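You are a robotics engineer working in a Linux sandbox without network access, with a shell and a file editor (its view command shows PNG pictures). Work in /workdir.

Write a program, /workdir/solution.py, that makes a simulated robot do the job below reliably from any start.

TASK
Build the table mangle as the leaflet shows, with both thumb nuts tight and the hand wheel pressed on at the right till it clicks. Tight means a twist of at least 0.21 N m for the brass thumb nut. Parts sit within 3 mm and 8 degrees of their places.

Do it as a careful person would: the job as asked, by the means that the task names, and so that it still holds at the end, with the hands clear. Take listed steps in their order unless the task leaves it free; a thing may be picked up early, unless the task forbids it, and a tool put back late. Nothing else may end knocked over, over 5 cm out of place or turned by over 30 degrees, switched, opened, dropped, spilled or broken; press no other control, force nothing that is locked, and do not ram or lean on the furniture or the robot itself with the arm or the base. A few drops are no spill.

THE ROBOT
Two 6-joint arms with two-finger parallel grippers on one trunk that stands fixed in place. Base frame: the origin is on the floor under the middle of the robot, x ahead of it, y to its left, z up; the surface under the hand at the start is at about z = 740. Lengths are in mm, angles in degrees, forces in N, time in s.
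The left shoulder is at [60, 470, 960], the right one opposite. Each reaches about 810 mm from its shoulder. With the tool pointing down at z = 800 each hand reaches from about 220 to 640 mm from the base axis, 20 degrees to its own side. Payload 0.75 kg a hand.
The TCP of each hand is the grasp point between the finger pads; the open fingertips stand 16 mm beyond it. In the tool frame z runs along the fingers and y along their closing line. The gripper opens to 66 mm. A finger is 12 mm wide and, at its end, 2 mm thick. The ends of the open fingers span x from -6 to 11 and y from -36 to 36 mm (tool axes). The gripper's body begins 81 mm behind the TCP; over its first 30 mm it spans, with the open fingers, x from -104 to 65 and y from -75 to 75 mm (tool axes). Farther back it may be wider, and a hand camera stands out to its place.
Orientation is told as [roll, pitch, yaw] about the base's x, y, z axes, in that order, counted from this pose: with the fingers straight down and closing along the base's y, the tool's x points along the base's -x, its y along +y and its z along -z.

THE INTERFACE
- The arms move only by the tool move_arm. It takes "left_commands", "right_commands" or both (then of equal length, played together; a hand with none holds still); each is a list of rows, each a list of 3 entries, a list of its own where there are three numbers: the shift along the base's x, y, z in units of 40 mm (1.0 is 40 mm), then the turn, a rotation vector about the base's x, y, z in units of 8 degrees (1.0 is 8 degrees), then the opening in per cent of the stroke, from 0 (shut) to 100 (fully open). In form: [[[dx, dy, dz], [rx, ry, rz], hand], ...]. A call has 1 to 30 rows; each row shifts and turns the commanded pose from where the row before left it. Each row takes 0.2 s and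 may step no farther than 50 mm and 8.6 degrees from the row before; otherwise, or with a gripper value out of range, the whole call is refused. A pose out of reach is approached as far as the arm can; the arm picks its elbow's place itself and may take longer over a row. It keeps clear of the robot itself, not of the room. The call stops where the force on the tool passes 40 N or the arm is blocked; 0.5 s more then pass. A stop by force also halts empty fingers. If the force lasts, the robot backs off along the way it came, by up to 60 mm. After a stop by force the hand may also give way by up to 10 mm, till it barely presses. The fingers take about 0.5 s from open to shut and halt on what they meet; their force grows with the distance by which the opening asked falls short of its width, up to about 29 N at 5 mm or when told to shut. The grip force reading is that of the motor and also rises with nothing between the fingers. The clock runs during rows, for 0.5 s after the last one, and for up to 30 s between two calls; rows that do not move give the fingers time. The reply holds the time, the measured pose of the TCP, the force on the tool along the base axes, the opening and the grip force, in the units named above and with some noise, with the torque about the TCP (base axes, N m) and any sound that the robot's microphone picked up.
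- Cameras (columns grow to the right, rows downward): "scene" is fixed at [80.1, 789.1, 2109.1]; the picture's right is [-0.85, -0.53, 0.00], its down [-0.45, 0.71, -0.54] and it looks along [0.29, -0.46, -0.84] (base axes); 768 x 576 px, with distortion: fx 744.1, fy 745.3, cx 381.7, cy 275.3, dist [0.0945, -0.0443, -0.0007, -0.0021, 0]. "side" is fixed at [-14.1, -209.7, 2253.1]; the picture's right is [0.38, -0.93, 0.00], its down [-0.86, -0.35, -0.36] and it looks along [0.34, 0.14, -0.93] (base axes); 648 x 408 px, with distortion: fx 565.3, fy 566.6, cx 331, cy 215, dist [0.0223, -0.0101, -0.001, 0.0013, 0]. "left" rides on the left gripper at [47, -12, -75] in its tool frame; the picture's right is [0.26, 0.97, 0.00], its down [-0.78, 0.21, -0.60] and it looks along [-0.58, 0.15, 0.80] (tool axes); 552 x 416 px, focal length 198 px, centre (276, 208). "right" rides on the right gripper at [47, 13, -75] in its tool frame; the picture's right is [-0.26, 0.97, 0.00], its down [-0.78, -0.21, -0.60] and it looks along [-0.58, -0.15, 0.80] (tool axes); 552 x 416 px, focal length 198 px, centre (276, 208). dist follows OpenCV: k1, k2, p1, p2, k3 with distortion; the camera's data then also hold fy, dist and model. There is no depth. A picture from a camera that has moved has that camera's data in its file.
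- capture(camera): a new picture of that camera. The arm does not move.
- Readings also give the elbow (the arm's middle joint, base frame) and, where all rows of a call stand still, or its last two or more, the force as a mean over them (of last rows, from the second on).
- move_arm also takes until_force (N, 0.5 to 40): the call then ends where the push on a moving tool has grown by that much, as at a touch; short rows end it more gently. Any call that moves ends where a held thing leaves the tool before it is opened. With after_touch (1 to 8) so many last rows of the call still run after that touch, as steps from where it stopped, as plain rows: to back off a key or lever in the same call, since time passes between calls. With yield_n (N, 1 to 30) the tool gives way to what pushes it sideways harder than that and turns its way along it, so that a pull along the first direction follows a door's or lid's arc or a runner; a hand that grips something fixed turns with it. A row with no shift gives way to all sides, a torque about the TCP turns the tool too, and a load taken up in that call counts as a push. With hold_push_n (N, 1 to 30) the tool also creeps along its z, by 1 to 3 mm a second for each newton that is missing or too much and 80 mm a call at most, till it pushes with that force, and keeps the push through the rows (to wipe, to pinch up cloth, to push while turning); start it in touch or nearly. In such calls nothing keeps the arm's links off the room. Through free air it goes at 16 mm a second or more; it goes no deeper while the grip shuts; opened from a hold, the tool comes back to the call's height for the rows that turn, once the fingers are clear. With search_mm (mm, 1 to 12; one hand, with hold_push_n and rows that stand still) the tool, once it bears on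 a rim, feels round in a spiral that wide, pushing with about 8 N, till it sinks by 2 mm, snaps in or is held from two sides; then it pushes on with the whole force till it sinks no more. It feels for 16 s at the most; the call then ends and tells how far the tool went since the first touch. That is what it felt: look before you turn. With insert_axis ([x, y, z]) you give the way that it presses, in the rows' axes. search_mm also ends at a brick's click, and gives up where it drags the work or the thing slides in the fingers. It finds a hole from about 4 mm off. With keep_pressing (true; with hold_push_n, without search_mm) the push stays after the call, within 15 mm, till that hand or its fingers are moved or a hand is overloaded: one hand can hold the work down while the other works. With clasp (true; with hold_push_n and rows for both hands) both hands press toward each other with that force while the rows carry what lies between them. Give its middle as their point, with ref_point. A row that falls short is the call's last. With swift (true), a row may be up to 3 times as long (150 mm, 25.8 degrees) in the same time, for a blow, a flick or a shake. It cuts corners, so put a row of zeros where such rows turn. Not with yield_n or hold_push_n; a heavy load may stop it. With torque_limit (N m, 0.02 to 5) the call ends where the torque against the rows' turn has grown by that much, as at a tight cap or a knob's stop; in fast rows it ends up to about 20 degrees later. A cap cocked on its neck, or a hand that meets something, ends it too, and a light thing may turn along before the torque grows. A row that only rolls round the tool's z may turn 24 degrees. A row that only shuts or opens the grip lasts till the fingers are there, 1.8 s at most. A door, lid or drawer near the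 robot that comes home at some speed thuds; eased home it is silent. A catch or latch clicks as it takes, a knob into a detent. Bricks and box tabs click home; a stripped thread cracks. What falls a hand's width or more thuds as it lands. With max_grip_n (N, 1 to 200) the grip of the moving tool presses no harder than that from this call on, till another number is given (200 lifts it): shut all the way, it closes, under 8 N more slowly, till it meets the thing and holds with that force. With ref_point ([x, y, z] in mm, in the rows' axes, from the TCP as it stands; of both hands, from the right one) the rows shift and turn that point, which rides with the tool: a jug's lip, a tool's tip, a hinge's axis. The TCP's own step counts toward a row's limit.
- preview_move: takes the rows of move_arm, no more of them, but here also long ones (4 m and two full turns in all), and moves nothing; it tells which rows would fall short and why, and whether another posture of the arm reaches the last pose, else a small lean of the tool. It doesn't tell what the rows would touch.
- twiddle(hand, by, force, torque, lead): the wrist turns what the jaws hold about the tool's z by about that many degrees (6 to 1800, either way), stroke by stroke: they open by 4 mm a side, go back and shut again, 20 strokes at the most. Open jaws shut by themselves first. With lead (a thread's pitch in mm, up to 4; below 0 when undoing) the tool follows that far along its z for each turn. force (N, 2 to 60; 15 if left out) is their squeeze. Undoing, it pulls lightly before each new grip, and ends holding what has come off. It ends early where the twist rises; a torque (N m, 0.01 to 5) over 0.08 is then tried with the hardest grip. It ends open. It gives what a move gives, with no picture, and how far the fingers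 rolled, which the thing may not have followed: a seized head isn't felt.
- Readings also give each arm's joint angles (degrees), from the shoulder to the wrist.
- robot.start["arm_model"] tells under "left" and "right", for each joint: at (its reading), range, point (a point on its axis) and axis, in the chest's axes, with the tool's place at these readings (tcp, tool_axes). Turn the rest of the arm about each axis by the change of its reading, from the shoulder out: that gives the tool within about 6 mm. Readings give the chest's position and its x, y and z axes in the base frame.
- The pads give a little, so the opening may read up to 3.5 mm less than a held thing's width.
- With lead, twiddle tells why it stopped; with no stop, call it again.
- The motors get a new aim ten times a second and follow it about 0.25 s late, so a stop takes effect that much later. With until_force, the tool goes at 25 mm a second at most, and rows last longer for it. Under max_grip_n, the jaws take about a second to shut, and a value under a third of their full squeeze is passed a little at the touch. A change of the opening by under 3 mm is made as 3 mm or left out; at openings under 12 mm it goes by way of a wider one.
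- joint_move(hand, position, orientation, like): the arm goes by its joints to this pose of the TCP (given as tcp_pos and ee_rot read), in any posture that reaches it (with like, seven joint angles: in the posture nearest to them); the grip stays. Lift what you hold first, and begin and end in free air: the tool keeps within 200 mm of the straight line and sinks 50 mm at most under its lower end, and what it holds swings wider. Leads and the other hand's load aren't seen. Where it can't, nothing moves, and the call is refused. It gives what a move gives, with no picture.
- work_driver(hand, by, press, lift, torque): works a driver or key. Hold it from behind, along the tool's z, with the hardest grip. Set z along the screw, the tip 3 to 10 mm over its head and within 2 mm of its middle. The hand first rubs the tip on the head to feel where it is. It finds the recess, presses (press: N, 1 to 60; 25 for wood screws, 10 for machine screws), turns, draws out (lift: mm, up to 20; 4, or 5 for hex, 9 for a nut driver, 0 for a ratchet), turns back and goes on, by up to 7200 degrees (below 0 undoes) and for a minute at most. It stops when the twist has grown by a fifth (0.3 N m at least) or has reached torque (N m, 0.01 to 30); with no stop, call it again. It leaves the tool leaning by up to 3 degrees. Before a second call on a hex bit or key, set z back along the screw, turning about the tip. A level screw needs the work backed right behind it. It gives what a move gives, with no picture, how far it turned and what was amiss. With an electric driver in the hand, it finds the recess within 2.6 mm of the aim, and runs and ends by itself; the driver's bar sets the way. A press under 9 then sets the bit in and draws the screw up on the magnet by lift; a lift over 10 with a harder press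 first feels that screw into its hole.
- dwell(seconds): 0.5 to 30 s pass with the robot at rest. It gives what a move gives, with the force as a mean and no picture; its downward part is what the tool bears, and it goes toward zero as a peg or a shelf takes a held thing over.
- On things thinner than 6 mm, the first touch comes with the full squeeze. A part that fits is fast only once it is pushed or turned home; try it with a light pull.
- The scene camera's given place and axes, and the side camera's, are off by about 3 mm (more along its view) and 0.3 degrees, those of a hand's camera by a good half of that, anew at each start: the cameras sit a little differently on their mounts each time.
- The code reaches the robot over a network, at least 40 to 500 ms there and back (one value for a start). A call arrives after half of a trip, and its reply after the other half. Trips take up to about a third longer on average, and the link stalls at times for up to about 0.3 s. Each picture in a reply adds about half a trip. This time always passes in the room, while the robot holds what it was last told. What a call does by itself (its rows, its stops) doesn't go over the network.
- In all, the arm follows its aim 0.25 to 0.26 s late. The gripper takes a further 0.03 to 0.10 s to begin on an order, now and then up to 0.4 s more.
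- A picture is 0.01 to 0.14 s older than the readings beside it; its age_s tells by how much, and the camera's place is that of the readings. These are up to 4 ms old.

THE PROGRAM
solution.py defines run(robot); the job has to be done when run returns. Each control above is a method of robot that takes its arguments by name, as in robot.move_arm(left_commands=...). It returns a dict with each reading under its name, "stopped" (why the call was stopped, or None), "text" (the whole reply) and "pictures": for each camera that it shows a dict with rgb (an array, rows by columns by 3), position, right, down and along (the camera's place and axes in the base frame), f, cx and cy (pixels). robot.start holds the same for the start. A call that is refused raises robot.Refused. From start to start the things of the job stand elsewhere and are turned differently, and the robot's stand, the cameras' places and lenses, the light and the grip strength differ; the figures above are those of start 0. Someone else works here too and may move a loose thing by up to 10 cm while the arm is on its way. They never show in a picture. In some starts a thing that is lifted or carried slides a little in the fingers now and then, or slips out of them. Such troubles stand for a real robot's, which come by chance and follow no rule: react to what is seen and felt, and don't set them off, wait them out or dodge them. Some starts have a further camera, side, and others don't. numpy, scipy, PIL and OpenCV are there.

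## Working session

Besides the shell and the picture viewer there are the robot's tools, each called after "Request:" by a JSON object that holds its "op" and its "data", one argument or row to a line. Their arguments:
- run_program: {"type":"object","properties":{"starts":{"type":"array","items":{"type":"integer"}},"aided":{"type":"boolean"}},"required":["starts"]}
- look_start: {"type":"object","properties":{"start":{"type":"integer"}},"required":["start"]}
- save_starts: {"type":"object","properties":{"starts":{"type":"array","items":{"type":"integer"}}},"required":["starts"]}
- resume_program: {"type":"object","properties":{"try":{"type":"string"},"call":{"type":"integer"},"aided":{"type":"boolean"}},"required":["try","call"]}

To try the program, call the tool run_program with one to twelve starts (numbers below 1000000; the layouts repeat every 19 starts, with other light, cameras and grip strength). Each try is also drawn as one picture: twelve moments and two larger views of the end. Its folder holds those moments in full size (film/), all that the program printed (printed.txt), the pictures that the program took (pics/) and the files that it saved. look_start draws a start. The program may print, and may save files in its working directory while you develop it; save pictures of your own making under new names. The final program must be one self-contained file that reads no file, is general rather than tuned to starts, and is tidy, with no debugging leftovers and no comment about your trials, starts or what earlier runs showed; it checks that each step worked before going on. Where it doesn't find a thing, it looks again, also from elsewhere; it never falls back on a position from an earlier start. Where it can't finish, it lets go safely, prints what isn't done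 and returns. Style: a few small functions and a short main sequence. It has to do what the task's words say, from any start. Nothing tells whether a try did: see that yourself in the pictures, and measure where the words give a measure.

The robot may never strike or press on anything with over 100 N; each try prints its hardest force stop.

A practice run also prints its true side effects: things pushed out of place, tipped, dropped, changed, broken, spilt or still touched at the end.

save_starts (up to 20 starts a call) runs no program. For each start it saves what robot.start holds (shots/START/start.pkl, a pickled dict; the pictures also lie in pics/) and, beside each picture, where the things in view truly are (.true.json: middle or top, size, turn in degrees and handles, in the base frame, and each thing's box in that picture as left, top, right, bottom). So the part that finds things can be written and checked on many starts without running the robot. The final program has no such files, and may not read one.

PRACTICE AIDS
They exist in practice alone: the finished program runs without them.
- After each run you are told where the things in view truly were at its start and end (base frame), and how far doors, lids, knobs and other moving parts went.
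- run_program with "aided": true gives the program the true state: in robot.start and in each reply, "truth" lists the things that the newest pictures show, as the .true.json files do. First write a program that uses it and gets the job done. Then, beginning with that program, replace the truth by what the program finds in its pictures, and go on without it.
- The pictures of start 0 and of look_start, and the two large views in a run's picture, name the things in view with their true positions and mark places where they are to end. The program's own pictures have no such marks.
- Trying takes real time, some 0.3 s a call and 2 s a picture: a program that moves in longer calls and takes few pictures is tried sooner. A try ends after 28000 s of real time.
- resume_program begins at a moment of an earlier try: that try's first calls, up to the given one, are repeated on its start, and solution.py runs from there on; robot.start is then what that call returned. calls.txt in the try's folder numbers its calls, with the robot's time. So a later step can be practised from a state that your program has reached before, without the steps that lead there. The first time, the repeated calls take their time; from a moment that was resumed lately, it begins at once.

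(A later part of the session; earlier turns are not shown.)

```bash
cd /workdir; cat src/g_parts.py src/h_cell.py
```

```text
# ---------------------------------------------------------------- how parts are held and where they go

PAD = 3  # the middle of the pads, along the tool's x


class Part(Body):
    """A loose part.

    Its turns are the rotations that leave it the same, its look-alikes those that nearly do. Its play is how far
    it may be off as it enters its seat, its clearness how well its edges show, its squeeze the grip it bears."""

    def __init__(self, name, shape, turns, *grips, weight=0, play=1.2, clearness=1, squeeze=200, look_alikes=(0,)):
        super().__init__(shape)
        self.name, self.turns, self.look_alikes = name, np.array(turns), turn(Z, look_alikes)
        self.weight, self.play, self.clearness, self.squeeze = weight, play, clearness, squeeze
        self.lifting_reach = 730 - 27 * weight
        self.rests = [shift(z=28), shift(z=20)] if shape in ROLLERS else resting_poses(shape)
        self.in_tool, self.tracing, self.held_width = None, None, 0
        self.seated, self.last_seen, self.turns_done = False, None, 0
        poses, widths, costs = map(np.array, zip(*itertools.chain(*grips)))
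        free = hand_gap('left', poses, np.minimum(widths + 10, STROKE), [Body(shape, np.eye(4))], 5) > 2
        self.grips, self.widths, self.costs = poses[free], widths[free], costs[free]

    def lose(self):
        self.last_seen, self.pose = self.middle(), None

    def all_grips(self):
        """Pose, width and cost of each grip, and the room that the hand needs with it."""
        return self.grips, self.widths, self.costs, np.full(len(self.grips), 1.5)


def resting_poses(shape):
    """The different poses in which the shape can lie on a table, the upright one first."""
    centre = np.average([hull.points.mean(0) for hull in shape.hulls], 0, [hull.volume for hull in shape.hulls])
    planes = ConvexHull(np.vstack([hull.points for hull in shape.hulls])).equations
    downs, heights, rests = planes[:, :3], -planes @ np.r_[centre, 1], {}
    stable = ((downs @ downs.T) * heights[:, None] < heights + 0.01).all(1) & (heights < 30)
    for i in sorted(np.flatnonzero(stable), key=lambda i: downs[i, 2]):
        if all(abs(heights[i] - height) > 0.02 for height in rests):
            tipped = Rotation.align_vectors([0, 0, -1], downs[i])[0].as_rotvec(degrees=True)
            rests[heights[i]] = pose_of(np.r_[0, 0, heights[i], tipped]) @ shift(*-centre)
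    return list(rests.values())


def pinches(axis, width, spots, depths=((5, 0), (10, 0.5)), spins=(0,)):
    """Tool pose, width and cost of each way to pinch along the axis, at each spot (x, y, z, cost)."""
    facing = (turn(Z, -90), np.eye(4), turn(X, 90))[axis]
    return [(turn(Z, spin) @ shift(x, y, z) @ facing @ turn(Y, lean) @ turn(Z, roll) @ shift(-PAD, 0, -depth),
             width, cost + extra)
            for (x, y, z, cost), (depth, extra), spin in itertools.product(spots, depths, spins)
            for lean in np.arange(0, 360, 6) for roll in (0, 180)]


def along_y(x, z, places, cost=0):
    """Spots along a long part; they cost more away from its middle."""
    return [(x, y, z, cost + (y / 35) ** 2) for y in places]


def hand_gap(hand, tools, widths, bodies, far):
    """Least distance of the hand from the bodies, at each tool pose and opening."""
    return np.min([gaps(shape, poses, bodies, spacing, far) for shape, poses, spacing in hand_pieces(hand, tools, widths)], axis=0)


def make_parts():
    half, upright, lying = turn(Z, [0, 180]), turn(Z, np.arange(0, 360, 10)), turn(Y, np.arange(0, 360, 8))
    middle, pan, board = (-30, -15, 0, 15, 30), (-55, -35, -15, 0, 15, 35, 55), (-45, -25, 0, 25, 45)
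    crosswise = pinches(X, 35.7, along_y(0, 12.5, (-10.5, 10.5), 3), ((5, 0),))
    pairs = [part for _ in range(2) for part in (
        Part('bearing', BEARING, half, pinches(Y, 25, [(0, 0, 10, 0), (-9, 0, 13, 0.4), (-12, 0, 19, 0.9)]), crosswise, play=2.5),
        Part('pressure block', BLOCK, half, pinches(Y, 25, [(0, 0, 12.5, 0), (-9, 0, 12.5, 0.5)]), crosswise, play=2.5),
        Part('buffer', BUFFER, upright, pinches(Y, 21.6, [(0, 0, 14, 0), (0, 0, 19, 0.6)], spins=(0, 5)), play=1.5, squeeze=10),
        Part('thumb nut', NUT, upright, pinches(Y, 27, [(0, 0, 12, 0)]), pinches(Y, 27, [(0, 0, 7.5, 4)], ((13, 0),))))]
    return [Part('cream roller', CREAM_ROLLER, [*lying, *(half[1] @ lying)], pinches(X, 40, along_y(0, 0, middle)), weight=4, play=3),
            Part('grey roller', GREY_ROLLER, lying, pinches(X, 40, along_y(0, 0, middle)), weight=3.5, play=3, look_alikes=(0, 180)),
            Part('top bar', BAR, half, pinches(X, 16, along_y(0, 18, middle)), pinches(Z, 7.7, along_y(-18, 3.8, middle, 0.5)),
                 weight=1.5),
            Part('hand wheel', WHEEL, half[:1], pinches(Y, 23.4, [(0, 0, 13, 0), (0, 0, 14.5, 0.5)], ((14, 0),), range(0, 360, 90)),
                 weight=0.7, look_alikes=range(0, 360, 10)),
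            Part('drip pan', PAN, half, pinches(X, 1.2, along_y(-28.1, 16, pan)), pinches(X, 57.4, along_y(0, 15, pan, 0.5)),
                 play=3, clearness=0.75),
            Part('feed board', BOARD, half, pinches(X, 41.6, along_y(0, 8, board), ((11, 0),)),
                 pinches(Z, 11.5, along_y(-8, 5.8, board)), weight=0.7, play=1.5),
            *pairs]


def way_down(seat, gate, above, short=0):
    """Poses of a part that is lowered to its seat: clear of it, about to enter, and where it is let go."""
    return [shift(z=height) @ seat for height in (above, gate, short)]


def pan_ways():
    """From the front; with its far side raised, the hand needs less reach."""
    tipped = [(a / 12, shift(-29, 0, 12) @ turn(Y, -a) @ shift(29)) for a in (0, 8, 16, 24)]
    return [(cost, [shift(-105, 0, 45) @ T, shift(z=12) @ T, T]) for cost, T in tipped]


def slide_ways(side, floor, shorts):
    """Down between the posts; where the arm cannot follow all the way, the part slides the rest."""
    return [(short / 12 + abs(yaw) / 2, way_down(shift(0, 95 * side, floor) @ turn(Z, yaw), 168.8 - floor, 186 - floor, short))
            for short in shorts for yaw in (0, -2.5, 2.5)]


def buffer_ways(block):
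    return [(short / 4, way_down(block @ shift(z=19.5), 27.3, 45, short)) for short in (0, 4, 8, 12)]


def roller_ways(height, gate):
    return [(abs(roll) / 30, [shift(z=218) @ turn(Y, roll), shift(z=gate) @ turn(Y, roll * (gate > 150)), shift(z=height)])
            for roll in (0, -20, 20)]


def bar_ways():
    return [(abs(a) / 6, way_down(shift(z=166.3 + 0.5 * abs(a)) @ turn(Y, a), 27, 42)) for a in (0, -5, 5, -10, 10)]


def nut_ways(side):
    return [(0, way_down(shift(-19.5 * side, 95 * side, 181.3), 12.5, 32))]


def board_ways():
    tipped = [(a / 6 + short / 8, shift(-52, 0, 67.6 + 0.2 * a) @ turn(Y, a), short) for a in (0, 4, 8) for short in (0, 4, 8)]
    return [(cost, [shift(-20, 0, 38) @ T, shift(z=19) @ T, shift(z=short) @ T]) for cost, T, short in tipped]


def wheel_ways(seat):
    return [(0, [seat @ shift(z=out) @ turn(Z, spin) for out in (42, 21, 0)]) for spin in range(0, 360, 10)]
# ---------------------------------------------------------------- the work cell

PARKED = np.array([0, -10, 75, 0, 100, 0.0])
ERROR_DOUBT = np.array([1.3, 0.7, 0.7, 3.5, 1.8, 4, 1.2, 1.2, 2.2, 0.15, 0.15, 0.15, 2.2, 2.2, 1.5])
SIGHT_DOUBT, GUESS_DOUBT = np.repeat([0.5, 0.15], 3), np.repeat([18, 4], 3)


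class Cell:
    """Both arms and what is known of the things around them."""

    def __init__(self, robot):
        self.robot, self.random = robot, np.random.default_rng(0)
        self.arms = {hand: Arm(robot, hand) for hand in SIDE}
        self.frame, self.table, self.leaflet, self.rest = Body(FRAME), Body(TABLE), Body(LEAFLET), Body(REST)
        self.parts, self.sightings, self.unseen, self.rest_home = make_parts(), [], [], None

    def note(self, *_):
        pass

    def other(self, arm):
        return self.arms['left' if arm.hand == 'right' else 'right']

    def holder(self, part):
        return next((arm for arm in self.arms.values() if arm.load is part), None)

    def things(self, *without):
        """The bodies on the table whose place is known."""
        for arm in self.arms.values():
            if arm.load:
                arm.load.pose = arm.tool() @ arm.load.in_tool
        bodies = [self.frame, self.leaflet, self.rest, *self.parts]
        return [body for body in bodies if body.pose is not None and body not in without]

    def screens(self, arm, *without):
        """The bodies that may hide something from the arm's camera."""
        return self.things(*without) + self.other(arm).bodies()

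    def room(self, arm, q, width=None, far=25, with_other=True):
        """Least distance of the arm and its load from all else, for each row of joint angles."""
        pieces = arm.pieces(q, arm.width if width is None else width)
        fixed = self.things(arm.load) + [self.table, PLATFORM] + self.unseen
        others = self.other(arm).bodies() if with_other else []
        least = [gaps(shape, poses, fixed, spacing, far) for shape, poses, spacing in pieces]
        least += [gaps(shape, poses, others, 25, far + 15) - 15 for shape, poses, _ in pieces]
        if arm.load:
            carried = arm.tool(q) @ arm.load.in_tool
            least.append(gaps(arm.load.shape, carried, fixed + others, 5, far))
            least.append(gaps(arm.load.shape, inv(pieces[1][1]) @ carried, [Body(FORE_LINK, np.eye(4))], 12, far))
        return np.min(least, axis=0)

    def is_free(self, arm, a, b, margin):
        """Whether the arm keeps its distance on the straight way between two rows of joint angles."""
        q = fill_in([a, *stages(a, b)], 14)
        if b[1] < a[1] - 1 and arm.strain(q).max() > max(MOST_STRAIN, arm.strain(a) + 0.03):
            return False
        need = min(margin, self.room(arm, q[[0, -1]], far=margin + 3).min() - 2)
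        return all((self.room(arm, q[k::4], far=margin + 1) > need).all() for k in range(min(4, len(q))))

    def way_out(self, arm, q, margin):
        """Joint angles at which the arm has more room, the tool having gone straight there from q."""
        tool, start = arm.tool(q), self.room(arm, q[None], far=margin)[0]
        if start >= margin:
            return q
        usual = np.array([[0, 0, 1], -tool[:3, 2]])
        directions = unit(np.vstack([usual, usual.mean(0) + 0.5 * self.random.normal(size=(30, 3))]))
        tools = np.tile(tool, (len(directions), 17, 1, 1))
        tools[..., :3, 3] += directions[:, None] * np.arange(0, 170, 10)[:, None]
        ways = arm.joints(tools, q[4])
        room = self.room(arm, np.nan_to_num(ways).reshape(-1, 6), far=margin).reshape(len(ways), -1)
        fine = (room > start - 1) & (leeway(ways) > min(leeway(q) - 1, 2))
        merit = room - np.cumsum(np.where(fine, 0.1 + 1 / np.maximum(room, 1), np.inf), axis=1)
        return ways[np.unravel_index(merit.argmax(), merit.shape)]

    def corners(self, arm, start, goal, margin):
        """The corners of a free way between two rows of joint angles."""
        outs, ins = [start], [goal]
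        if self.is_free(arm, start, goal, margin):
            return ins
        for k in range(60):
            for known, end in ((outs, start), (ins, goal)):
                q = self.raised(end, k)
                if self.room(arm, q[None], far=margin)[0] >= margin and self.is_free(arm, end, q, margin):
                    known.append(q)
                    if self.is_free(arm, outs[-1], ins[-1], margin):
                        return outs[1:][-1:] + ins[1:][-1:] + [goal]
        raise NoWay(f'no free way for the {arm.hand} arm')

    def travel(self, arm, goal, margin=20):
        """Takes the arm to the joint angles: straight out of a tight place, and straight into one."""
        if np.isnan(goal).any():
            raise NoWay(f'the {arm.hand} arm cannot reach that far')
        arm.drift = np.eye(4)
        start, end = (self.way_out(arm, q, margin + 2) for q in (arm.q, goal))
        corners = self.corners(arm, start, end, margin)
        if abs(start - arm.q).max() > 0.1:
            arm.glide(arm.tool(start), 14)
        for a, b in itertools.pairwise([start, *corners]):
            for q in stages(a, b):
                arm.swing(q)
        if abs(end - goal).max() > 0.1:
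            arm.glide(arm.tool(goal), 14)

    def raised(self, q, k):
        """Joint angles above and behind q; farther off and more random as k grows."""
        lift = 6 + 3 * min(k, 8)
        q = q + [0, -lift, 0.3 * lift, 0, 0, 0] + self.random.normal(size=6) * min(max(k - 2, 0), 15)
        q[4] = np.clip(q[4], -95, 115) if abs(q[4]) > 12 else np.copysign(12, q[4])
        return np.clip(q, [-100, -55, 20, -165, -95, -165], [100, 68, 150, 165, 115, 165])

    def park(self, arm):
        if abs(arm.q - PARKED).max() > 8:
            self.travel(arm, PARKED)

    def viewpoints(self, arm, target, distances, count=1500, steepest=85, flattest=25):
        """Joint angles at which the camera looks at the target point from about those distances."""
        u = self.random.uniform
        aim = turn(Z, u(0, 360, count)) @ turn(Y, 90 + u(flattest, steepest, count))
        aim[:, :3, 3] = target - aim[:, :3, 2] * u(*distances, (count, 1))
        cameras = aim @ turn(Z, u(0, 360, count)) @ turn(X, u(-25, -5, count))
        q = arm.joints(cameras @ inv(arm.camera_in_tool()), 1)
        return q[leeway(q) > 4]

    def go_look(self, arm, points, distances, cost=None, margin=25, without=(), **limits):
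        """Moves the camera to where it sees most of the points, and takes a picture."""
        q = self.viewpoints(arm, points.mean(0), distances, **limits)
        costs = cost(q) if cost else norm((q - arm.q) * [1.5, 1.5, 1, 0.7, 0.7, 0.5], axis=1) / 400
        order = np.argsort(costs)[:120]
        order = order[self.room(arm, q[order], far=margin + 1) > margin][:25]
        if not len(order):
            raise NoWay(f'no place for the {arm.hand} camera to look from')
        screens = self.screens(arm, *without)
        best = min(order, key=lambda i: costs[i] - Camera(arm, arm.tool(q[i])).shows(points, screens).mean())
        self.travel(arm, q[best], min(margin, 15 + margin / 2))
        return self.look(arm)

    def look(self, arm):
        """Takes a picture, once the arm has come to rest."""
        for _ in range(5):
            view = View(arm, self.robot.capture(camera=arm.hand)['pictures'][arm.hand])
            if norm((view.as_read - arm.mount)[:3, 3]) < 0.7:
                break
            arm.read(self.robot.dwell(seconds=1))
        arm.mount = stepped(arm.mount, 0.1 * step_between(arm.mount, view.as_read))
        arm.table_tone = view.balance(self.table.pose, arm.table_tone)
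        return view

    def register(self, view, rough=False):
        """Corrects the view's pose by the frame's edges in it."""
        given = self.frame, [view], self.screens(self.arms[view.hand], self.frame)
        if rough:
            fit = Fit(*given, GUESS_DOUBT, view.pose, (8, 6, 4, 3, 3, 2, 2))
        else:
            fit = cautious_fit(*given, 1.5 * SIGHT_DOUBT, 2 * SIGHT_DOUBT, view.pose)
        view.pose = self.frame.pose @ inv(fit.pose) @ view.pose
        return fit

    def calibrate(self):
        """Finds the arms' errors and the frame's pose that best explain all sightings of the frame."""
        def misses(x):
            frame = shift(*x[:3]) @ turn(Z, x[3])
            errors = dict(zip(self.arms, x[4:].reshape(2, -1)))
            out = [root @ step_between(np.eye(4), seen @ inv(frame) @ view.pose_with(errors[view.hand]))
                   for view, seen, root in self.sightings]
            return np.concatenate([*out, [x[2] - 740], x[4:] / np.tile(ERROR_DOUBT, 2)])

        pose = self.frame.pose
        x = np.r_[pose[:3, 3], step_between(np.eye(4), pose)[5], np.ravel([a.errors for a in self.arms.values()])]
        for loss in ('linear', 'soft_l1'):
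            x = least_squares(misses, x, loss=loss, f_scale=2, max_nfev=5, x_scale='jac').x
        self.frame.pose = shift(*x[:3]) @ turn(Z, x[3])
        self.table.pose = self.frame.pose
        for arm, errors in zip(self.arms.values(), x[4:].reshape(2, -1)):
            arm.errors = errors

    def sight_frame(self, view):
        """Adds a picture of the frame to the calibration, if two fits from different guesses agree."""
        guess, fits = view.pose, []
        for k in range(10):
            view.pose = fits[-1][2] if k % 2 else guess
            view.pose = cover(self.frame, view, GUESS_DOUBT * (1 + k / 8), self.random)
            fit = self.register(view, rough=True)
            fits = sorted([*fits, (fit.score, k, view.pose, fit)])
            if k and fits[-2][0] > 0.52 and norm(step_between(fits[-1][2], fits[-2][2]) / SIGHT_DOUBT) < 2:
                _, _, view.pose, fit = fits[-1]
                root = np.linalg.cholesky(inv(inv(fit.weight) + np.diag(SIGHT_DOUBT ** 2))).T
                self.sightings.append((view, inv(view.pose) @ self.frame.pose, root))
                self.calibrate()
                break
        self.note('sight', view.hand, round(fits[-1][0], 2), len(fits), len(self.sightings))

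    def spot_frame(self, views):
        """First guess of the frame's pose: where its shape covers the most green."""
        places = np.array(list(itertools.product(range(450, 760, 10), range(-150, 300, 10), [740])))
        points = FRAME.skin(25)
        ring = carry(shift(-10), box(-90, 90, -155, 155, 0, 0))
        ring = np.vstack([np.linspace(ring[a], ring[b], 12) for a, b in ((0, 2), (2, 6), (6, 4), (4, 0))])
        green = sum(sign * sample(view.share('green'), view.pixels(places[:, None] + cloud)).mean(1)
                    for view in views for sign, cloud in ((1, points), (-1, ring)))
        self.frame.pose = self.table.pose = shift(*places[green.argmax()])
        return green.max() / len(views)

    def survey_frame(self, arm):
        """Looks at the frame in postures that differ as much as they can; from afar till the arm's errors are known."""
        points, been = carry(self.frame.pose, FRAME.skin(25)), [arm.q]

        def sameness(q):
            spread = norm((q[:, None] - np.array(been)) * [2, 1.5, 1, 0.8, 1, 0.5], axis=2)
            return -np.minimum(spread.min(1), 110) / 150 + spread[:, -1] / 800

        for _ in range(16):
            known = sum(view.hand == arm.hand for view, _, _ in self.sightings)
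            if known > 8:
                return
            margin = max(35, 80 - 13 * known)
            self.sight_frame(self.go_look(arm, points, (130 + 1.5 * margin, 270 + margin), sameness, margin, [self.frame]))
            been.append(arm.q)
        raise Trouble(f'the {arm.hand} camera does not show the frame clearly')

    def overview(self, arm, y):
        """A picture of the table around y, from high above its near edge."""
        points = np.array(list(itertools.product(range(380, 760, 60), range(y - 150, y + 151, 50), [760])))

        def slant(q):
            eye = (arm.tool(q) @ arm.camera_in_tool())[:, :3, 3]
            return norm(eye[:, :2] - [420, y], axis=1) / 600 + norm(q - arm.q, axis=1) / 1200
        return self.go_look(arm, points, (370, 450), slant, flattest=50)

    def find_frame(self):
        """Finds the frame and learns from it how far the arms' readings are off."""
        self.table.pose = shift(590, 0, 740)
        self.unseen = [Body(Shape(any=[box(330, 900, -600, 700, 700, 950), box(720, 999, -600, 700, 700, 1050)]), np.eye(4))]
        left, right = self.arms.values()
        self.park(right)
        views = []
        for y in (100, 0, 200, 300):
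            views.append(self.overview(left, y))
            self.spot_frame(views)
            self.sight_frame(views[-1])
            if self.sightings:
                break
        else:
            raise Trouble('the frame was not found')
        self.unseen = [Body(shape, self.frame.pose) for shape in (Shape(any=[box(-260, 300, -600, 600, 0, 50)]), LEAFLET_ZONE)]
        self.survey_frame(left)
        self.park(left)
        self.survey_frame(right)
```

```bash
cd /workdir; cat src/i_plan.py src/j_find.py
```

```text
# ---------------------------------------------------------------- choosing arms and grips

BACK_OFF, WIDE, NARROW = 40, 14, 8  # how far the hand draws back; how far the fingers open to take and to let go
SIGHT_LINE = unit(np.array([-44, 0, 81.0]))  # of a hand camera to a held part; depth along it is seen poorly
Move = collections.namedtuple('Move', 'kind arm grip width bend way cost taker', defaults=[None])


def reach_cost(q):
    least = leeway(q).min(-1)
    return np.where(least > -1.5, 5 / (np.maximum(least, -1.5) + 3), np.inf)


class Moves:
    """All arms, grips and wrist bends with which a part may go along one of the ways, or back along it.

    A cost is a hope until its move has been checked. A hold is the number of an arm and a grip."""

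    def __init__(self, kind, cell, part, grips, ways, spare):
        self.kind, self.arms, self.spare, self.part = kind, list(cell.arms.values()), spare, part
        self.grips, self.widths, grip_costs, self.least_gaps = grips
        self.obstacles = cell.things(part) + [cell.table, PLATFORM] + cell.unseen
        way_costs, self.ways = (np.array(column) for column in zip(*ways))
        ends = self.ways[:, -1] @ self.grips[:, None]
        hopes = np.array([[reach_cost(arm.joints(ends, bend)[:, :, None]) for bend in (1, -1)] for arm in self.arms])
        self.arm, flipped, self.grip, self.way = np.nonzero(np.isfinite(hopes))
        self.bend, self.hold = 1 - 2 * flipped, 2 * self.grip + self.arm
        self.fee = way_costs[self.way] + grip_costs[self.grip] / 2
        if kind == 'put':
            sight = ends[self.grip, self.way, :3, :3] @ SIGHT_LINE
            ahead = unit(self.ways[:, -1, :3, 3] - self.ways[:, -2, :3, 3])[self.way]
            self.fee += 1.2 * norm(np.cross(sight, ahead), axis=1)
        self.cost = self.fee + hopes[np.isfinite(hopes)] + 0.25
        self.checked = np.zeros(len(self.cost), bool)

    def check(self, chosen):
        for number, arm in enumerate(self.arms):
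            i = chosen[self.arm[chosen] == number]
            way, g = self.ways[self.way[i]], self.grip[i]
            tools = np.insert(way, -1, (way[:, -2] + way[:, -1]) / 2, axis=1) @ self.grips[g, None]
            tools = np.concatenate([tools, tools[:, -1:] @ [shift(z=-BACK_OFF * k) for k in (0, 0.5, 1)]], 1)
            q, count = arm.joints(tools, self.bend[i, None]), tools.shape[1]
            opening = np.minimum(self.widths[g, None] + self.spare * (np.arange(count) >= count - 3), STROKE)
            gap = np.where(abs(np.diff(q, axis=1)).max((1, 2)) < 50, 12.0, 0)
            for coarse, k in itertools.product((6, 1), np.roll(range(count), 3)):
                alive = np.flatnonzero(gap > self.least_gaps[g])
                for shape, poses, spacing in arm.pieces(q[alive, k], opening[alive, k]):
                    gap[alive] = np.minimum(gap[alive], gaps(shape, poses, self.obstacles, spacing * coarse, 12))
            strain = arm.strain(q, None if self.kind == 'slide' else self.part).max(1)
            cost = self.fee[i] + reach_cost(q) + 3 / np.maximum(gap, 1) + 2 * np.maximum(strain - MOST_STRAIN + 1, 0)
            self.cost[i] = np.where((gap > self.least_gaps[g]) & ((strain < MOST_STRAIN) | (self.kind == 'put')), cost, np.inf)
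        self.checked[chosen] = True

    def move(self, i):
        g = self.grip[i]
        return Move(self.kind, self.arms[self.arm[i]], self.grips[g], self.widths[g], self.bend[i],
                    self.ways[self.way[i]], self.cost[i])


class Handovers:
    """Pairs of moves with which one arm may pass a part to the other in the air."""

    def __init__(self, cell, part, grips, wishes, count=40000):
        u = cell.random.uniform
        poses = turn(Y, u(-50, 50, 40)) @ turn(Z, u(0, 360, 40)) @ turn(X, u(-15, 15, 40))
        poses[:, :3, 3] = u([380, -80, 980], [440, 80, 1040], (40, 3))
        self.moves = m = Moves('pass', cell, part, grips, [(0, [pose, pose]) for pose in poses], WIDE)
        pairs = [np.zeros((2, 0), int)]
        for way, arm in itertools.product(range(40), range(2)):
            odds = [np.exp(-m.cost - wish[m.hold]) * (m.way == way) * (m.arm == (arm + k) % 2) for k, wish in enumerate(wishes)]
            if min(map(np.sum, odds)) > 0:
                pairs.append([cell.random.choice(len(p), count // 80, p=p / p.sum()) for p in odds])
        self.giver, self.taker = np.hstack(pairs)
        self.cost, self.checked = m.cost[self.giver] + m.cost[self.taker], np.zeros(len(self.giver), bool)

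    def check(self, chosen):
        m = self.moves
        for number in range(2):
            i = chosen[m.arm[self.giver[chosen]] == number]
            gap = np.full(len(i), 25.0)
            for backs in ((0, 0), (0, BACK_OFF), (BACK_OFF, 0)):
                alive, pieces = np.flatnonzero(gap > 12), []
                for arm, j, back in zip(np.roll(m.arms, number), (self.giver[i[alive]], self.taker[i[alive]]), backs):
                    q = arm.joints(m.ways[m.way[j], -1] @ m.grips[m.grip[j]] @ shift(z=-back), m.bend[j])
                    gap[alive] *= leeway(q) > 3
                    pieces.append(arm.pieces(np.nan_to_num(q), m.widths[m.grip[j]] + WIDE)[1:])
                for (a, at, spacing), (b, there, _) in itertools.product(*pieces):
                    gap[alive] = np.minimum(gap[alive], gaps(a, inv(there) @ at, [Body(b, np.eye(4))], 3 * spacing, 25))
            self.cost[i] += np.where(gap > 12, 25 / np.maximum(gap, 1) - 1, np.inf)
        self.checked[chosen] = True

    def move(self, i):
        return self.moves.move(self.giver[i])._replace(taker=self.moves.move(self.taker[i]), cost=self.cost[i])


def least_by(keys, costs, count):
    least = np.full(count, np.inf)
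    np.minimum.at(least, keys, costs)
    return least


def cheapest(start, chain, limit):
    """Cost and moves of the cheapest path through the chain, if it is under the limit.

    Each link is a table with the states that its moves lead from and to; start is the cost of each first state."""
    size = len(start) + 1000
    for turn_number in range(40):
        costs = [table.cost + 0.12 * turn_number * ~table.checked + 1e-9 * np.arange(len(table.cost)) for table, _, _ in chain]
        before, after = [start[chain[0][1]]], [0]
        for (_, _, out), (_, into, _), cost in zip(chain, chain[1:], costs):
            before.append(least_by(out, before[-1] + cost, size)[into])
        for (_, into, _), (_, _, out), cost in zip(chain[::-1], chain[-2::-1], costs[::-1]):
            after.insert(0, least_by(into, after[0] + cost, size)[out])
        totals = [sum(terms) for terms in zip(before, costs, after)]
        if totals[0].min(initial=np.inf) > limit + 0.12 * turn_number * len(chain):
            break
        best = [(table, total.argmin()) for (table, _, _), total in zip(chain, totals)]
        if all(table.checked[i] for table, i in best):
            return totals[0].min(), [table.move(i) for table, i in best]
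        for (table, _, _), total in zip(chain, totals):
            i = np.flatnonzero(~table.checked & (total < np.inf))
            table.check(i[np.argsort(total[i])[:int(80 * 1.5 ** min(turn_number, 10))]])
    return np.inf, None


def lifts(poses, turns):
    return [(0, [shift(z=30) @ pose @ T, pose @ T]) for pose in poses for T in turns]


def is_vacant(cell, part, places, keep_free=()):
    """At which of the poses the part would lie on the table, with room around it."""
    corners = carry(inv(cell.table.pose) @ places, part.shape.corners)
    inside = (corners[..., 0] > TABLE.corners[0, 0] + 3) & (abs(corners[..., 1]) < TABLE.corners[-1, 1] - 60)
    return inside.all(1) & (gaps(part.shape, places, [*cell.things(part), *keep_free], 8, 40) > 25)


def free_places(cell, part, any_side=False):
    """Where the part may lie on the table, upright or on any side, near the front edge and between the arms."""
    rests = part.rests[1:] if part.shape in ROLLERS else part.rests if any_side else part.rests[:1]
    poses = [turn(Z, yaw) @ rest for rest in rests
             for yaw in range(0, 360 if rest[2, 2] < 0.99 else 1 if part.shape in (NUT, BUFFER) else 180, 20)]
    places = np.array([cell.table.pose @ shift(x, y) @ pose
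                       for x, y, pose in itertools.product((-245, -220, -195), range(-220, 200, 30), poses)])
    return cell.random.permutation(places[is_vacant(cell, part, places)])[:min(10 + 6 * len(poses), 60 * len(rests))]


def route(cell, part, ways):
    """The moves that bring the part to the end of one of the ways: directly, or changing grip on the way."""
    ways, holder = [(cost, np.array(way) @ T) for cost, way in ways for T in part.turns], cell.holder(part)
    grips = part.all_grips()
    start, first, found = np.zeros(2 * len(part.grips)), [], (np.inf, None)
    if holder:
        held, number = [np.array([x]) for x in (inv(part.in_tool), part.held_width, 0, 0.3)], int(holder.hand == 'right')
        put = Moves('put', cell, part, held, ways, NARROW)
        found = cheapest(np.where(np.arange(2) == number, 0, np.inf), [(put, put.hold, put.hold)], 20)
        if found[0] < 6:
            return found[1]
        grips = [np.concatenate(pair) for pair in zip(grips, held)]
        start = np.where(np.arange(len(start) + 2) == len(start) + number, 0, np.inf)
    else:
        take = Moves('take', cell, part, grips, lifts([part.pose], part.turns), WIDE)
        first = [(take, take.hold, take.hold)]
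    put = Moves('put', cell, part, grips, ways, NARROW)
    last = [(put, put.hold, put.hold)]

    def consider(fee, middle):
        nonlocal found
        cost, moves = cheapest(start + fee, first + middle + last, min(found[0], 40))
        found = min(found, (cost, moves), key=lambda pair: pair[0])

    def laid(any_side):
        places, turns = free_places(cell, part, any_side), part.turns[::len(part.turns) // 12 or 1]
        lay = Moves('lay', cell, part, grips, lifts([*places, np.eye(4)], turns), WIDE)
        return [(lay, lay.hold, lay.way // len(turns)), (lay, lay.way // len(turns), lay.hold)]

    if not holder:
        consider(0, [])
    if found[0] > 7:
        consider(3, laid(False))
    if found[0] > 10 and part.shape.radius > 60:
        sources = start + (least_by(take.hold, take.cost, len(start)) if first else 0)
        goals = least_by(put.hold, put.cost, len(start))
        for stages in ([sources, goals], [sources, np.zeros(len(start)), goals]):
            if found[0] > 4 + 4 * len(stages):
                tables = [Handovers(cell, part, grips, wishes) for wishes in itertools.pairwise(stages)]
                consider(4 * len(tables), [(h, h.moves.hold[h.giver], h.moves.hold[h.taker]) for h in tables])
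    for times in (1, 2, 3):
        if not found[1]:
            consider(3 * times, laid(True) * times)
    if not found[1]:
        raise NoWay(f'no way to bring the {part.name} to its place')
    return found[1]
# ---------------------------------------------------------------- finding the parts

ROUGHLY_LYING, LYING = np.array([5, 5, 1.5, 0.4, 0.4, 8]), np.array([2.5, 2.5, 1.5, 0.4, 0.4, 4])


def fit_lying(part, pose, views, others, doubt):
    """Fits a part that lies on the table, also turned in the ways that look much alike."""
    body = Body(part.shape, pose)
    fit = best_fit(body, views, others, doubt, shift(*body.middle()))
    if len(part.look_alikes) > 1:
        bodies = [Body(part.shape, fit.pose @ T) for T in part.look_alikes]
        body = max(bodies, key=lambda body: sum(evidence(body, view, others) for view in views))
        fit = Fit(body, views, others, ROUGHLY_LYING, shift(*body.middle()), (3, 3, 2, 2))
    return fit


def overlaps(body, others):
    twins = [other for other in others if other.shape is body.shape]
    return (gaps(body.shape, body.pose[None], others)[0] < -3
            or any(norm(twin.middle() - body.middle()) < 18 for twin in twins))


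def search(cell, part, views, rest, places):
    """Fits of the part, lying so, at those of the places where the views show its colour best; with merits, best first."""
    others, fits = cell.things() + [Body(LEAFLET_ZONE, cell.frame.pose)], []
    found = [(colour, pose, view) for view in views for colour, pose in spot(view, part.shape, rest, places, others)]
    found.sort(key=lambda item: -item[0])
    yaws = (0, 90, 180, 270) if rest[2, 2] < 0.99 else (0, 90) if part.shape in (BEARING, BLOCK) else (0,)
    for colour, pose, view in found[:6]:
        if colour > found[0][0] - 0.25 and all(norm(pose[:3, 3] - fit.pose[:3, 3]) > 6 for _, fit in fits):
            near = [v for v in views if v is view or v.shows(carry(pose, part.shape.skin(10)), others).mean() > 0.6]
            for yaw in yaws:
                fit = fit_lying(part, pose @ inv(rest) @ turn(Z, yaw) @ rest, near, cell.things(), ROUGHLY_LYING)
                fits.append(((fit.score + 0.3 * colour) / part.clearness, fit))
    fits = sorted([(merit, fit) for merit, fit in fits if not overlaps(fit.body, cell.things())], key=lambda pair: -pair[0])
    cell.note('search', part, fits)
    return fits


def table_places(cell, part):
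    step = max(3, part.shape.radius / 14)
    x, y = np.meshgrid(np.arange(-270, 300, step), np.arange(-640, 640, step))
    return carry(cell.table.pose, np.dstack([x, y, 0 * x]))


def arm_for(cell, y):
    """The arm that is nearer to y, with the other one out of its way."""
    arm = cell.arms['left' if y > 30 else 'right']
    cell.park(cell.other(arm))
    return arm


def rest_under(cell, roller):
    """The pose of the rest, which holds both rollers side by side."""
    axis, middle = roller.pose[:3, 1], roller.pose[:3, 3]
    pose = shift(*middle[:2], cell.table.pose[2, 3]) @ turn(Z, np.degrees(np.arctan2(-axis[0], axis[1])))
    return pose @ shift(-42.2 * np.sign(pose[0, 0]))


def find_parts(cell):
    """Takes stock of the table; looks again from elsewhere for what is missing."""
    views = []
    for tour in ((-250, -50, 150, 400), (480, 280, 0, -170), (-320, -100, 100, 340)):
        views += [cell.overview(arm_for(cell, y), y) for y in tour]
        for part in [part for part in cell.parts if part.pose is None]:
            fits = search(cell, part, views, part.rests[0], table_places(cell, part))
            if fits and fits[0][0] > 0.68:
                part.pose = fits[0][1].pose
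                if part.shape is GREY_ROLLER:
                    cell.rest.pose = cell.rest_home = rest_under(cell, part)
        if all(part.pose is not None for part in cell.parts):
            cell.unseen = [Body(LEAFLET_ZONE, cell.frame.pose)]
            return
    raise Trouble('not found: ' + ', '.join(part.name for part in cell.parts if part.pose is None))


def inspect(cell, part, guess):
    """Looks from near by whether the part lies about where the guess does, in any way; if so, takes that for its pose."""
    arm, points = arm_for(cell, guess.middle()[1]), carry(guess.pose, part.shape.skin(10))
    views = [cell.go_look(arm, points, part.shape.radius + np.array([110, 190]), steepest=a, flattest=b)
             for a, b in ((85, 55), (45, 25))]
    places = table_places(cell, part)
    places = places[None, norm((places - guess.middle())[..., :2], axis=2) < 15 + part.shape.radius]
    fits = [fit for rest in part.rests for _, fit in search(cell, part, views, rest, places)]
    best = max(fits, key=lambda fit: fit.score + 0.01 * fit.pose[2, 2], default=None)
    if best and best.score > 0.5 * part.clearness:
        part.pose = best.pose


def find_again(cell, part):
    """Looks for a part that has gone, first around where it was last seen."""
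    views, tried = [], []
    for offset in (0, -90, 90, -200, 200, -400, 400):
        y = int(np.clip(part.last_seen[1] + offset, -330, 480))
        views.append(cell.overview(arm_for(cell, y), y))
        for merit, fit in search(cell, part, views[-2:], part.rests[0], table_places(cell, part)):
            if merit > max(0.7 - 0.07 * len(views), 0.45) and all(norm(fit.body.middle() - place) > 20 for place in tried):
                tried.append(fit.body.middle())
                with contextlib.suppress(NoWay):
                    inspect(cell, part, fit.body)
                if part.pose is not None:
                    return
    raise Trouble(f'the {part.name} was not found')
```

```bash
cd /workdir; cat src/k_hand.py
```

```text
# ---------------------------------------------------------------- taking and placing

# How far a part may be off, in the tool's axes: as the pads shut on it, while it stays put, and when it slides.
PINCHED, HELD = np.array([0.25, 0.7, 0.25, 1, 0.3, 1]), np.array([0.15, 0.2, 0.15, 0.4, 0.3, 0.4])
SLIPPED = np.array([3, 0.4, 3, 1, 7, 1])
OFFERED = np.array([2.5, 2.5, 2.5, 1.2, 1.2, 1.2])
PADS = shift(PAD, 0, 6)


def sight_loose(cell, arm, part, first):
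    """Corrects the pose of a part that is about to be taken; returns how it has moved."""
    view, giver, before = cell.look(arm), cell.holder(part), part.pose
    screens, pivot = cell.screens(arm, part), shift(*part.middle())
    if not first:
        fit = Fit(part, [view], screens, (OFFERED if giver else LYING) / 2, pivot)
    elif giver:
        fit = best_fit(part, [view], screens, OFFERED, pivot)
    else:
        fit = fit_lying(part, part.pose, [view], screens, ROUGHLY_LYING)
    cell.note('loose', part, view, fit)
    if fit.score < 0.45 * part.clearness or norm(fit.body.middle() - part.middle()) > 8:
        if not giver:
            part.lose()
        raise Trouble(f'the {part.name} was not where it had been')
    part.pose = fit.pose
    return part.pose @ inv(before)


def retrace(part, view, screens):
    part.tracing = Body(trace(view, part, screens), part.in_tool)


def sight_pinched(cell, arm):
    """Measures how the shut fingers have lined the part up, and keeps its looks for later pictures."""
    part, view = arm.load, cell.look(arm)
    screens = cell.screens(arm, part)
    fit = Fit(part, [view], screens, PINCHED, view.tool() @ PADS)
    cell.note('held', part, view, fit)
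    part.pose, part.in_tool = fit.pose, inv(view.tool()) @ fit.pose
    retrace(part, view, screens)


def find_swung(part, view, screens):
    """Looks whether a held part has swung round between the pads."""
    pivot = view.tool() @ PADS
    bodies = [Body(part.shape, pivot @ turn(Y, a) @ inv(pivot) @ part.pose) for a in range(-60, 61, 15)]
    fit = max((best_fit(body, [view], screens, 1.3 * SLIPPED, pivot) for body in bodies), key=lambda fit: fit.score * fit.met)
    if fit.score > 0.5 * part.clearness and fit.met > len(part.tracing.shape.points) / 2:
        part.pose, part.in_tool = fit.pose, inv(view.tool()) @ fit.pose
        retrace(part, view, screens)


def sight_held(cell, arm, at_frame=False):
    """Measures how the part has moved in the hand and, at the frame, where the hand truly is."""
    part, view = arm.load, cell.look(arm)
    screens, traced = cell.screens(arm, part), Body(part.tracing.shape, view.tool() @ part.tracing.pose)
    if view.shows(carry(traced.pose, traced.shape.points), screens).sum() > 0.6 * len(traced.shape.points):
        fit = cautious_fit(traced, [view], screens, HELD, SLIPPED, view.tool() @ PADS, (3, 2, 1.5, 1.5))
        cell.note('held', part, view, fit)
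        if fit.score > 0.25 * part.clearness:
            moved = PADS @ pose_of(fit.step) @ inv(PADS)
            part.in_tool, part.tracing.pose = moved @ part.in_tool, moved @ part.tracing.pose
        else:
            find_swung(part, view, screens)
    if at_frame:
        before = view.pose
        cell.note('frame', cell.frame, view, cell.register(view))
        arm.drift = view.pose @ inv(before) @ arm.drift


def sight_from_aside(cell, arm):
    """Has the other hand's camera measure where the load is, against the frame."""
    part, other = arm.load, cell.other(arm)
    cell.things()
    with contextlib.suppress(NoWay):
        view = cell.go_look(other, carry(part.pose, part.shape.skin(15)), (160, 240))
        cell.note('frame', cell.frame, view, cell.register(view))
        fit = best_fit(part, [view], cell.screens(other, part), OFFERED, shift(*part.middle()))
        cell.note('aside', part, view, fit)
        if fit.score > 0.5 * part.clearness:
            part.in_tool = inv(arm.tool()) @ fit.pose
    cell.park(other)


def grasp(cell, part, move):
    """Goes to the part, looks at it again and shuts the fingers on it."""
    arm, goal, part.pose = move.arm, move.way[-1] @ move.grip, move.way[-1]
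    arm.set_fingers(move.width + WIDE)
    cell.travel(arm, arm.joints(goal @ shift(z=-BACK_OFF), move.bend))
    seen = sight_loose(cell, arm, part, True) @ goal
    if norm(step_between(goal, seen)) > 9:
        raise Trouble(f'the {part.name} lies otherwise than was thought')
    cell.note('settle', arm.settle(seen @ shift(z=-BACK_OFF), ROUGH))
    arm.glide(seen @ shift(z=-4))
    cell.note('glide', step_between(arm.tool(), seen @ shift(z=-4)))
    seen = sight_loose(cell, arm, part, False) @ seen
    cell.note('settle', arm.settle(seen))
    arm.set_fingers(0, max_grip_n=part.squeeze)
    cell.note('width', arm.width, move.width, arm.reply[arm.hand + '_grip_force'], step_between(arm.tool(), seen))
    if not -4 < arm.width - move.width < 3:
        arm.set_fingers(move.width + WIDE)
        arm.glide(arm.tool() @ shift(z=-BACK_OFF))
        raise Trouble(f'the fingers missed the {part.name}')
    part.in_tool, part.held_width = inv(arm.tool()) @ part.pose, move.width
    arm.load = part
    part.in_tool[1, 3] -= (part.in_tool @ move.grip)[1, 3]
    sight_pinched(cell, arm)


def let_go(cell, arm, spare):
    """Opens the fingers and draws the hand back along them."""
    cell.things()
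    part, arm.load = arm.load, None
    arm.drive([arm.q])
    arm.set_fingers(part.held_width + spare)
    arm.glide(arm.tool() @ shift(z=-BACK_OFF))


def take(cell, part, move):
    cell.park(cell.other(move.arm))
    grasp(cell, part, move)
    move.arm.glide(shift(z=30) @ move.arm.tool())
    sight_held(cell, move.arm)


def hand_over(cell, part, move):
    giver, taker = move.arm, move.taker.arm
    cell.park(taker)
    cell.travel(giver, giver.joints(move.way[-1] @ move.grip, move.bend))
    giver.settle(move.way[-1] @ move.grip, ROUGH)
    sight_held(cell, giver)
    width = part.held_width
    grasp(cell, part, move.taker._replace(way=[giver.tool() @ part.in_tool]))
    giver.load = None
    giver.set_fingers(width + WIDE)
    giver.glide(giver.tool() @ shift(z=-BACK_OFF))
    cell.park(giver)
    sight_held(cell, taker)


def lay(cell, part, move):
    arm = move.arm
    cell.travel(arm, arm.joints(move.way[0] @ move.grip, move.bend))
    sight_held(cell, arm)
    goal = move.way[-1] @ inv(part.in_tool)
    arm.glide(shift(z=6) @ goal)
    arm.glide(shift(z=-4) @ goal, 4)
    cell.note('lay', step_between(goal, arm.tool()))
    let_go(cell, arm, WIDE)
    part.pose = move.way[-1]


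def fetch(cell, part, ways):
    """Gets the part into a hand that can put it in; returns that move."""
    for _ in range(10):
        for lost in [lost for lost in cell.parts if lost.pose is None]:
            find_again(cell, lost)
        if part.shape in ROLLERS:
            bring_near(cell, part)
        move = route(cell, part, ways)[0]
        cell.note('move', move)
        if move.kind == 'put':
            return move
        {'take': take, 'pass': hand_over, 'lay': lay}[move.kind](cell, part, move)
    raise Trouble(f'no good grip on the {part.name}')


def misfit(part, pose, goal, axis):
    """How far a corner of the part at the pose is off the goal at most, across the axis and along it."""
    off = carry(pose, part.shape.corners) - carry(goal, part.shape.corners)
    return norm(np.cross(off, axis), axis=1).max(), abs(off @ axis).max()


def approach(cell, arm, near, gate, axis):
    """Brings the load to the gate in small steps, so that the joints stay wound the same way.

    Returns the shift by which the arm has to be led to get there."""
    part, lead = arm.load, np.eye(4)
    for gain, tolerance in zip((0.7, 0.4, 0.3, 0.2), np.array([0.6, 0.8, 1, 1.3]) * part.play):
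        arm.glide(lead @ near @ inv(part.in_tool))
        for share in (0.4, 0.7, 1):
            arm.drive([arm.joints(lead @ stepped(near, share * step_between(near, gate)) @ inv(part.in_tool))])
        pose = arm.tool() @ part.in_tool
        cell.note('approach', step_between(gate, pose), lead[:3, 3])
        if misfit(part, pose, gate, axis)[0] < tolerance or arm.strain(arm.q) > MOST_STRAIN:
            break
        lead = shift(*np.clip(gain * (gate - pose)[:3, 3], -3, 3)) @ lead
    return lead


def slide_in(cell, arm, gate, end):
    """Steps the load on toward the end till it is there or held up; returns whether it got there."""
    part, free, back = arm.load, arm.force, step_between(end, gate)
    length, axis = norm(back[:3]), -unit(back[:3])
    aim = left = (end - arm.tool() @ part.in_tool)[:3, 3] @ axis
    while left > 0.7 and left - aim < 22:
        guided = 8 < left < length - 9
        if (free - arm.force) @ axis > (15 if guided else 8) and left - aim > 3:
            break
        aim = min(aim, left + 2) - (min(8, left - 6) if guided else 2.5)
        arm.drive([arm.joints(stepped(end, back * aim / length) @ inv(part.in_tool))])
        left = (end - arm.tool() @ part.in_tool)[:3, 3] @ axis
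        cell.note('slide', round(left, 1), round(aim, 1), step_between(end, arm.tool() @ part.in_tool), arm.force - free)
    if left > 3.5:
        return False
    sight_held(cell, arm, at_frame=True)
    cell.note('misfit', np.array(misfit(part, arm.tool() @ part.in_tool, end, axis)))
    return max(misfit(part, arm.tool() @ part.in_tool, end, axis)) < 6


def pushing(arm, force):
    """A level force with that component; what the waist cannot give of it comes from stretching the arm."""
    out = (arm.tool()[:3, 3] - shoulder(arm.hand)) * [1, 1, 0]
    excess = abs(np.cross(out, force)[2]) / 1000 / MOST_WAIST_TORQUE
    return force if excess < 1 else (force + out * (excess - 1) * (force @ force) / (out @ force)) / excess


def press_on(cell, arm, gate, end):
    """Steps the load on, pushing ever harder where it is held up; returns whether it snapped in."""
    part, axis = arm.load, unit(end[:3, 3] - gate[:3, 3])
    arm.heard, depth, aim, push = '', 0, 0, 0
    for _ in range(90):
        aim = (depth if push else max(aim, depth)) + 1.3
        try:
            arm.drive([arm.joints(shift(*aim * axis) @ gate @ inv(part.in_tool))], push=pushing(arm, push * axis))
        except Stopped:
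            push = min(push, 15)
        off = (arm.tool() @ part.in_tool - gate)[:3, 3]
        cell.note('press', push, round(aim, 1), off, arm.force, arm.heard)
        if arm.heard or depth < 12 and (push > 7 or norm(np.cross(off, axis)) > 3.5):
            break
        if off @ axis < aim - (0.9 if push else 2.5):
            push = push + 1.5 if push < 31 else 15
        depth = max(depth, off @ axis)
    arm.drive([arm.q])
    return 'snap' in arm.heard


def withdraw(arm, to, axis):
    """Draws the load back along the axis, as far as the pose."""
    back = (to - arm.tool() @ arm.load.in_tool)[:3, 3] @ axis
    arm.glide(shift(*back * axis) @ arm.tool(), 6)


def check_grip(part, move):
    if norm(step_between(move.grip, inv(part.in_tool)) / [7, 7, 7, 12, 12, 12]) > 1:
        raise Trouble(f'the {part.name} has shifted in the fingers')


def insert(cell, part, move):
    """Brings the part along its way; where it catches at the gate, it tries a little to the sides."""
    arm, (hover, gate, end) = move.arm, move.way
    axis = unit(end[:3, 3] - gate[:3, 3])
    near = stepped(gate, 11 * step_between(gate, hover) / norm(hover[:3, 3] - gate[:3, 3]))
    cell.travel(arm, arm.joints(hover @ move.grip, move.bend))
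    sight_held(cell, arm, at_frame=True)
    check_grip(part, move)
    arm.settle(hover @ inv(part.in_tool), ROUGH, point=part.in_tool)
    across = unit(np.cross(axis, arm.tool()[:3, :3] @ SIGHT_LINE + [0.01, 0.02, 0]))
    for depth, side in ((0, 0), (0, 0), (-2, 0), (2, 0), (0, 2), (0, -2), (-4, 0), (4, 0)):
        aside = shift(*depth * np.cross(axis, across) + side * across)
        arm.glide(near @ inv(part.in_tool))
        sight_held(cell, arm, at_frame=True)
        check_grip(part, move)
        aside = approach(cell, arm, aside @ near, aside @ gate, axis) @ aside
        if (press_on if part.shape is WHEEL else slide_in)(cell, arm, aside @ gate, aside @ end):
            return
        cell.note('poke')
        withdraw(arm, near, axis)
    arm.glide(hover @ inv(part.in_tool))
    raise Trouble(f'the {part.name} does not go in')


def fit_seated(cell, view, part, seat):
    """Whether the view shows the part at the seat."""
    part.pose = min((seat @ T for T in part.turns), key=lambda T: norm(step_between(part.pose, T)[3:]))
    cell.note('frame', cell.frame, view, cell.register(view))
    screens = cell.screens(cell.arms[view.hand], part)
    fit = Fit(part, [view], screens, np.array([1.5, 1.5, 2.5, 3, 3, 3]), shift(*part.middle()), (5, 3, 2, 2))
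    cell.note('seat', part, view, fit)
    return fit.score > 0.4 * part.clearness and norm(fit.step[:3]) < 3.5 and norm(fit.step[3:]) < 8


def is_seated(cell, arm, part, seat):
    """Looks whether the part sits at the seat; if it does not seem so, again from elsewhere."""
    if fit_seated(cell, cell.look(arm), part, seat):
        return True
    points = carry(part.pose, part.shape.skin(5 + part.shape.radius / 10))
    views = (cell.go_look(arm, points, (130, 200), flattest=15, steepest=55) for _ in range(2))
    return any(fit_seated(cell, view, part, seat) for view in views)


def recover(cell):
    """Takes note of a load that is no longer between the fingers."""
    for arm in cell.arms.values():
        part = arm.load
        if part:
            arm.set_fingers(0)
            if arm.width < max(part.held_width - 5, 1.2):
                print(f'the {part.name} slipped out of the fingers')
                cell.things()
                part.lose()
                arm.load = None


def mount(cell, part, ways, seat):
    """Puts the part in its seat, whatever goes wrong on the way."""
    for _ in range(8):
        try:
            move = fetch(cell, part, ways)
            insert(cell, part, move)
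            let_go(cell, move.arm, NARROW)
            part.seated = is_seated(cell, move.arm, part, seat)
            if part.seated:
                return
            part.lose()
            raise Trouble(f'the {part.name} does not sit right')
        except Trouble as trouble:
            print(trouble)
            recover(cell)
            if isinstance(trouble, NoWay) and part.pose is not None and not cell.holder(part):
                part.lose()
    raise Trouble(f'the {part.name} is not in its place')
```

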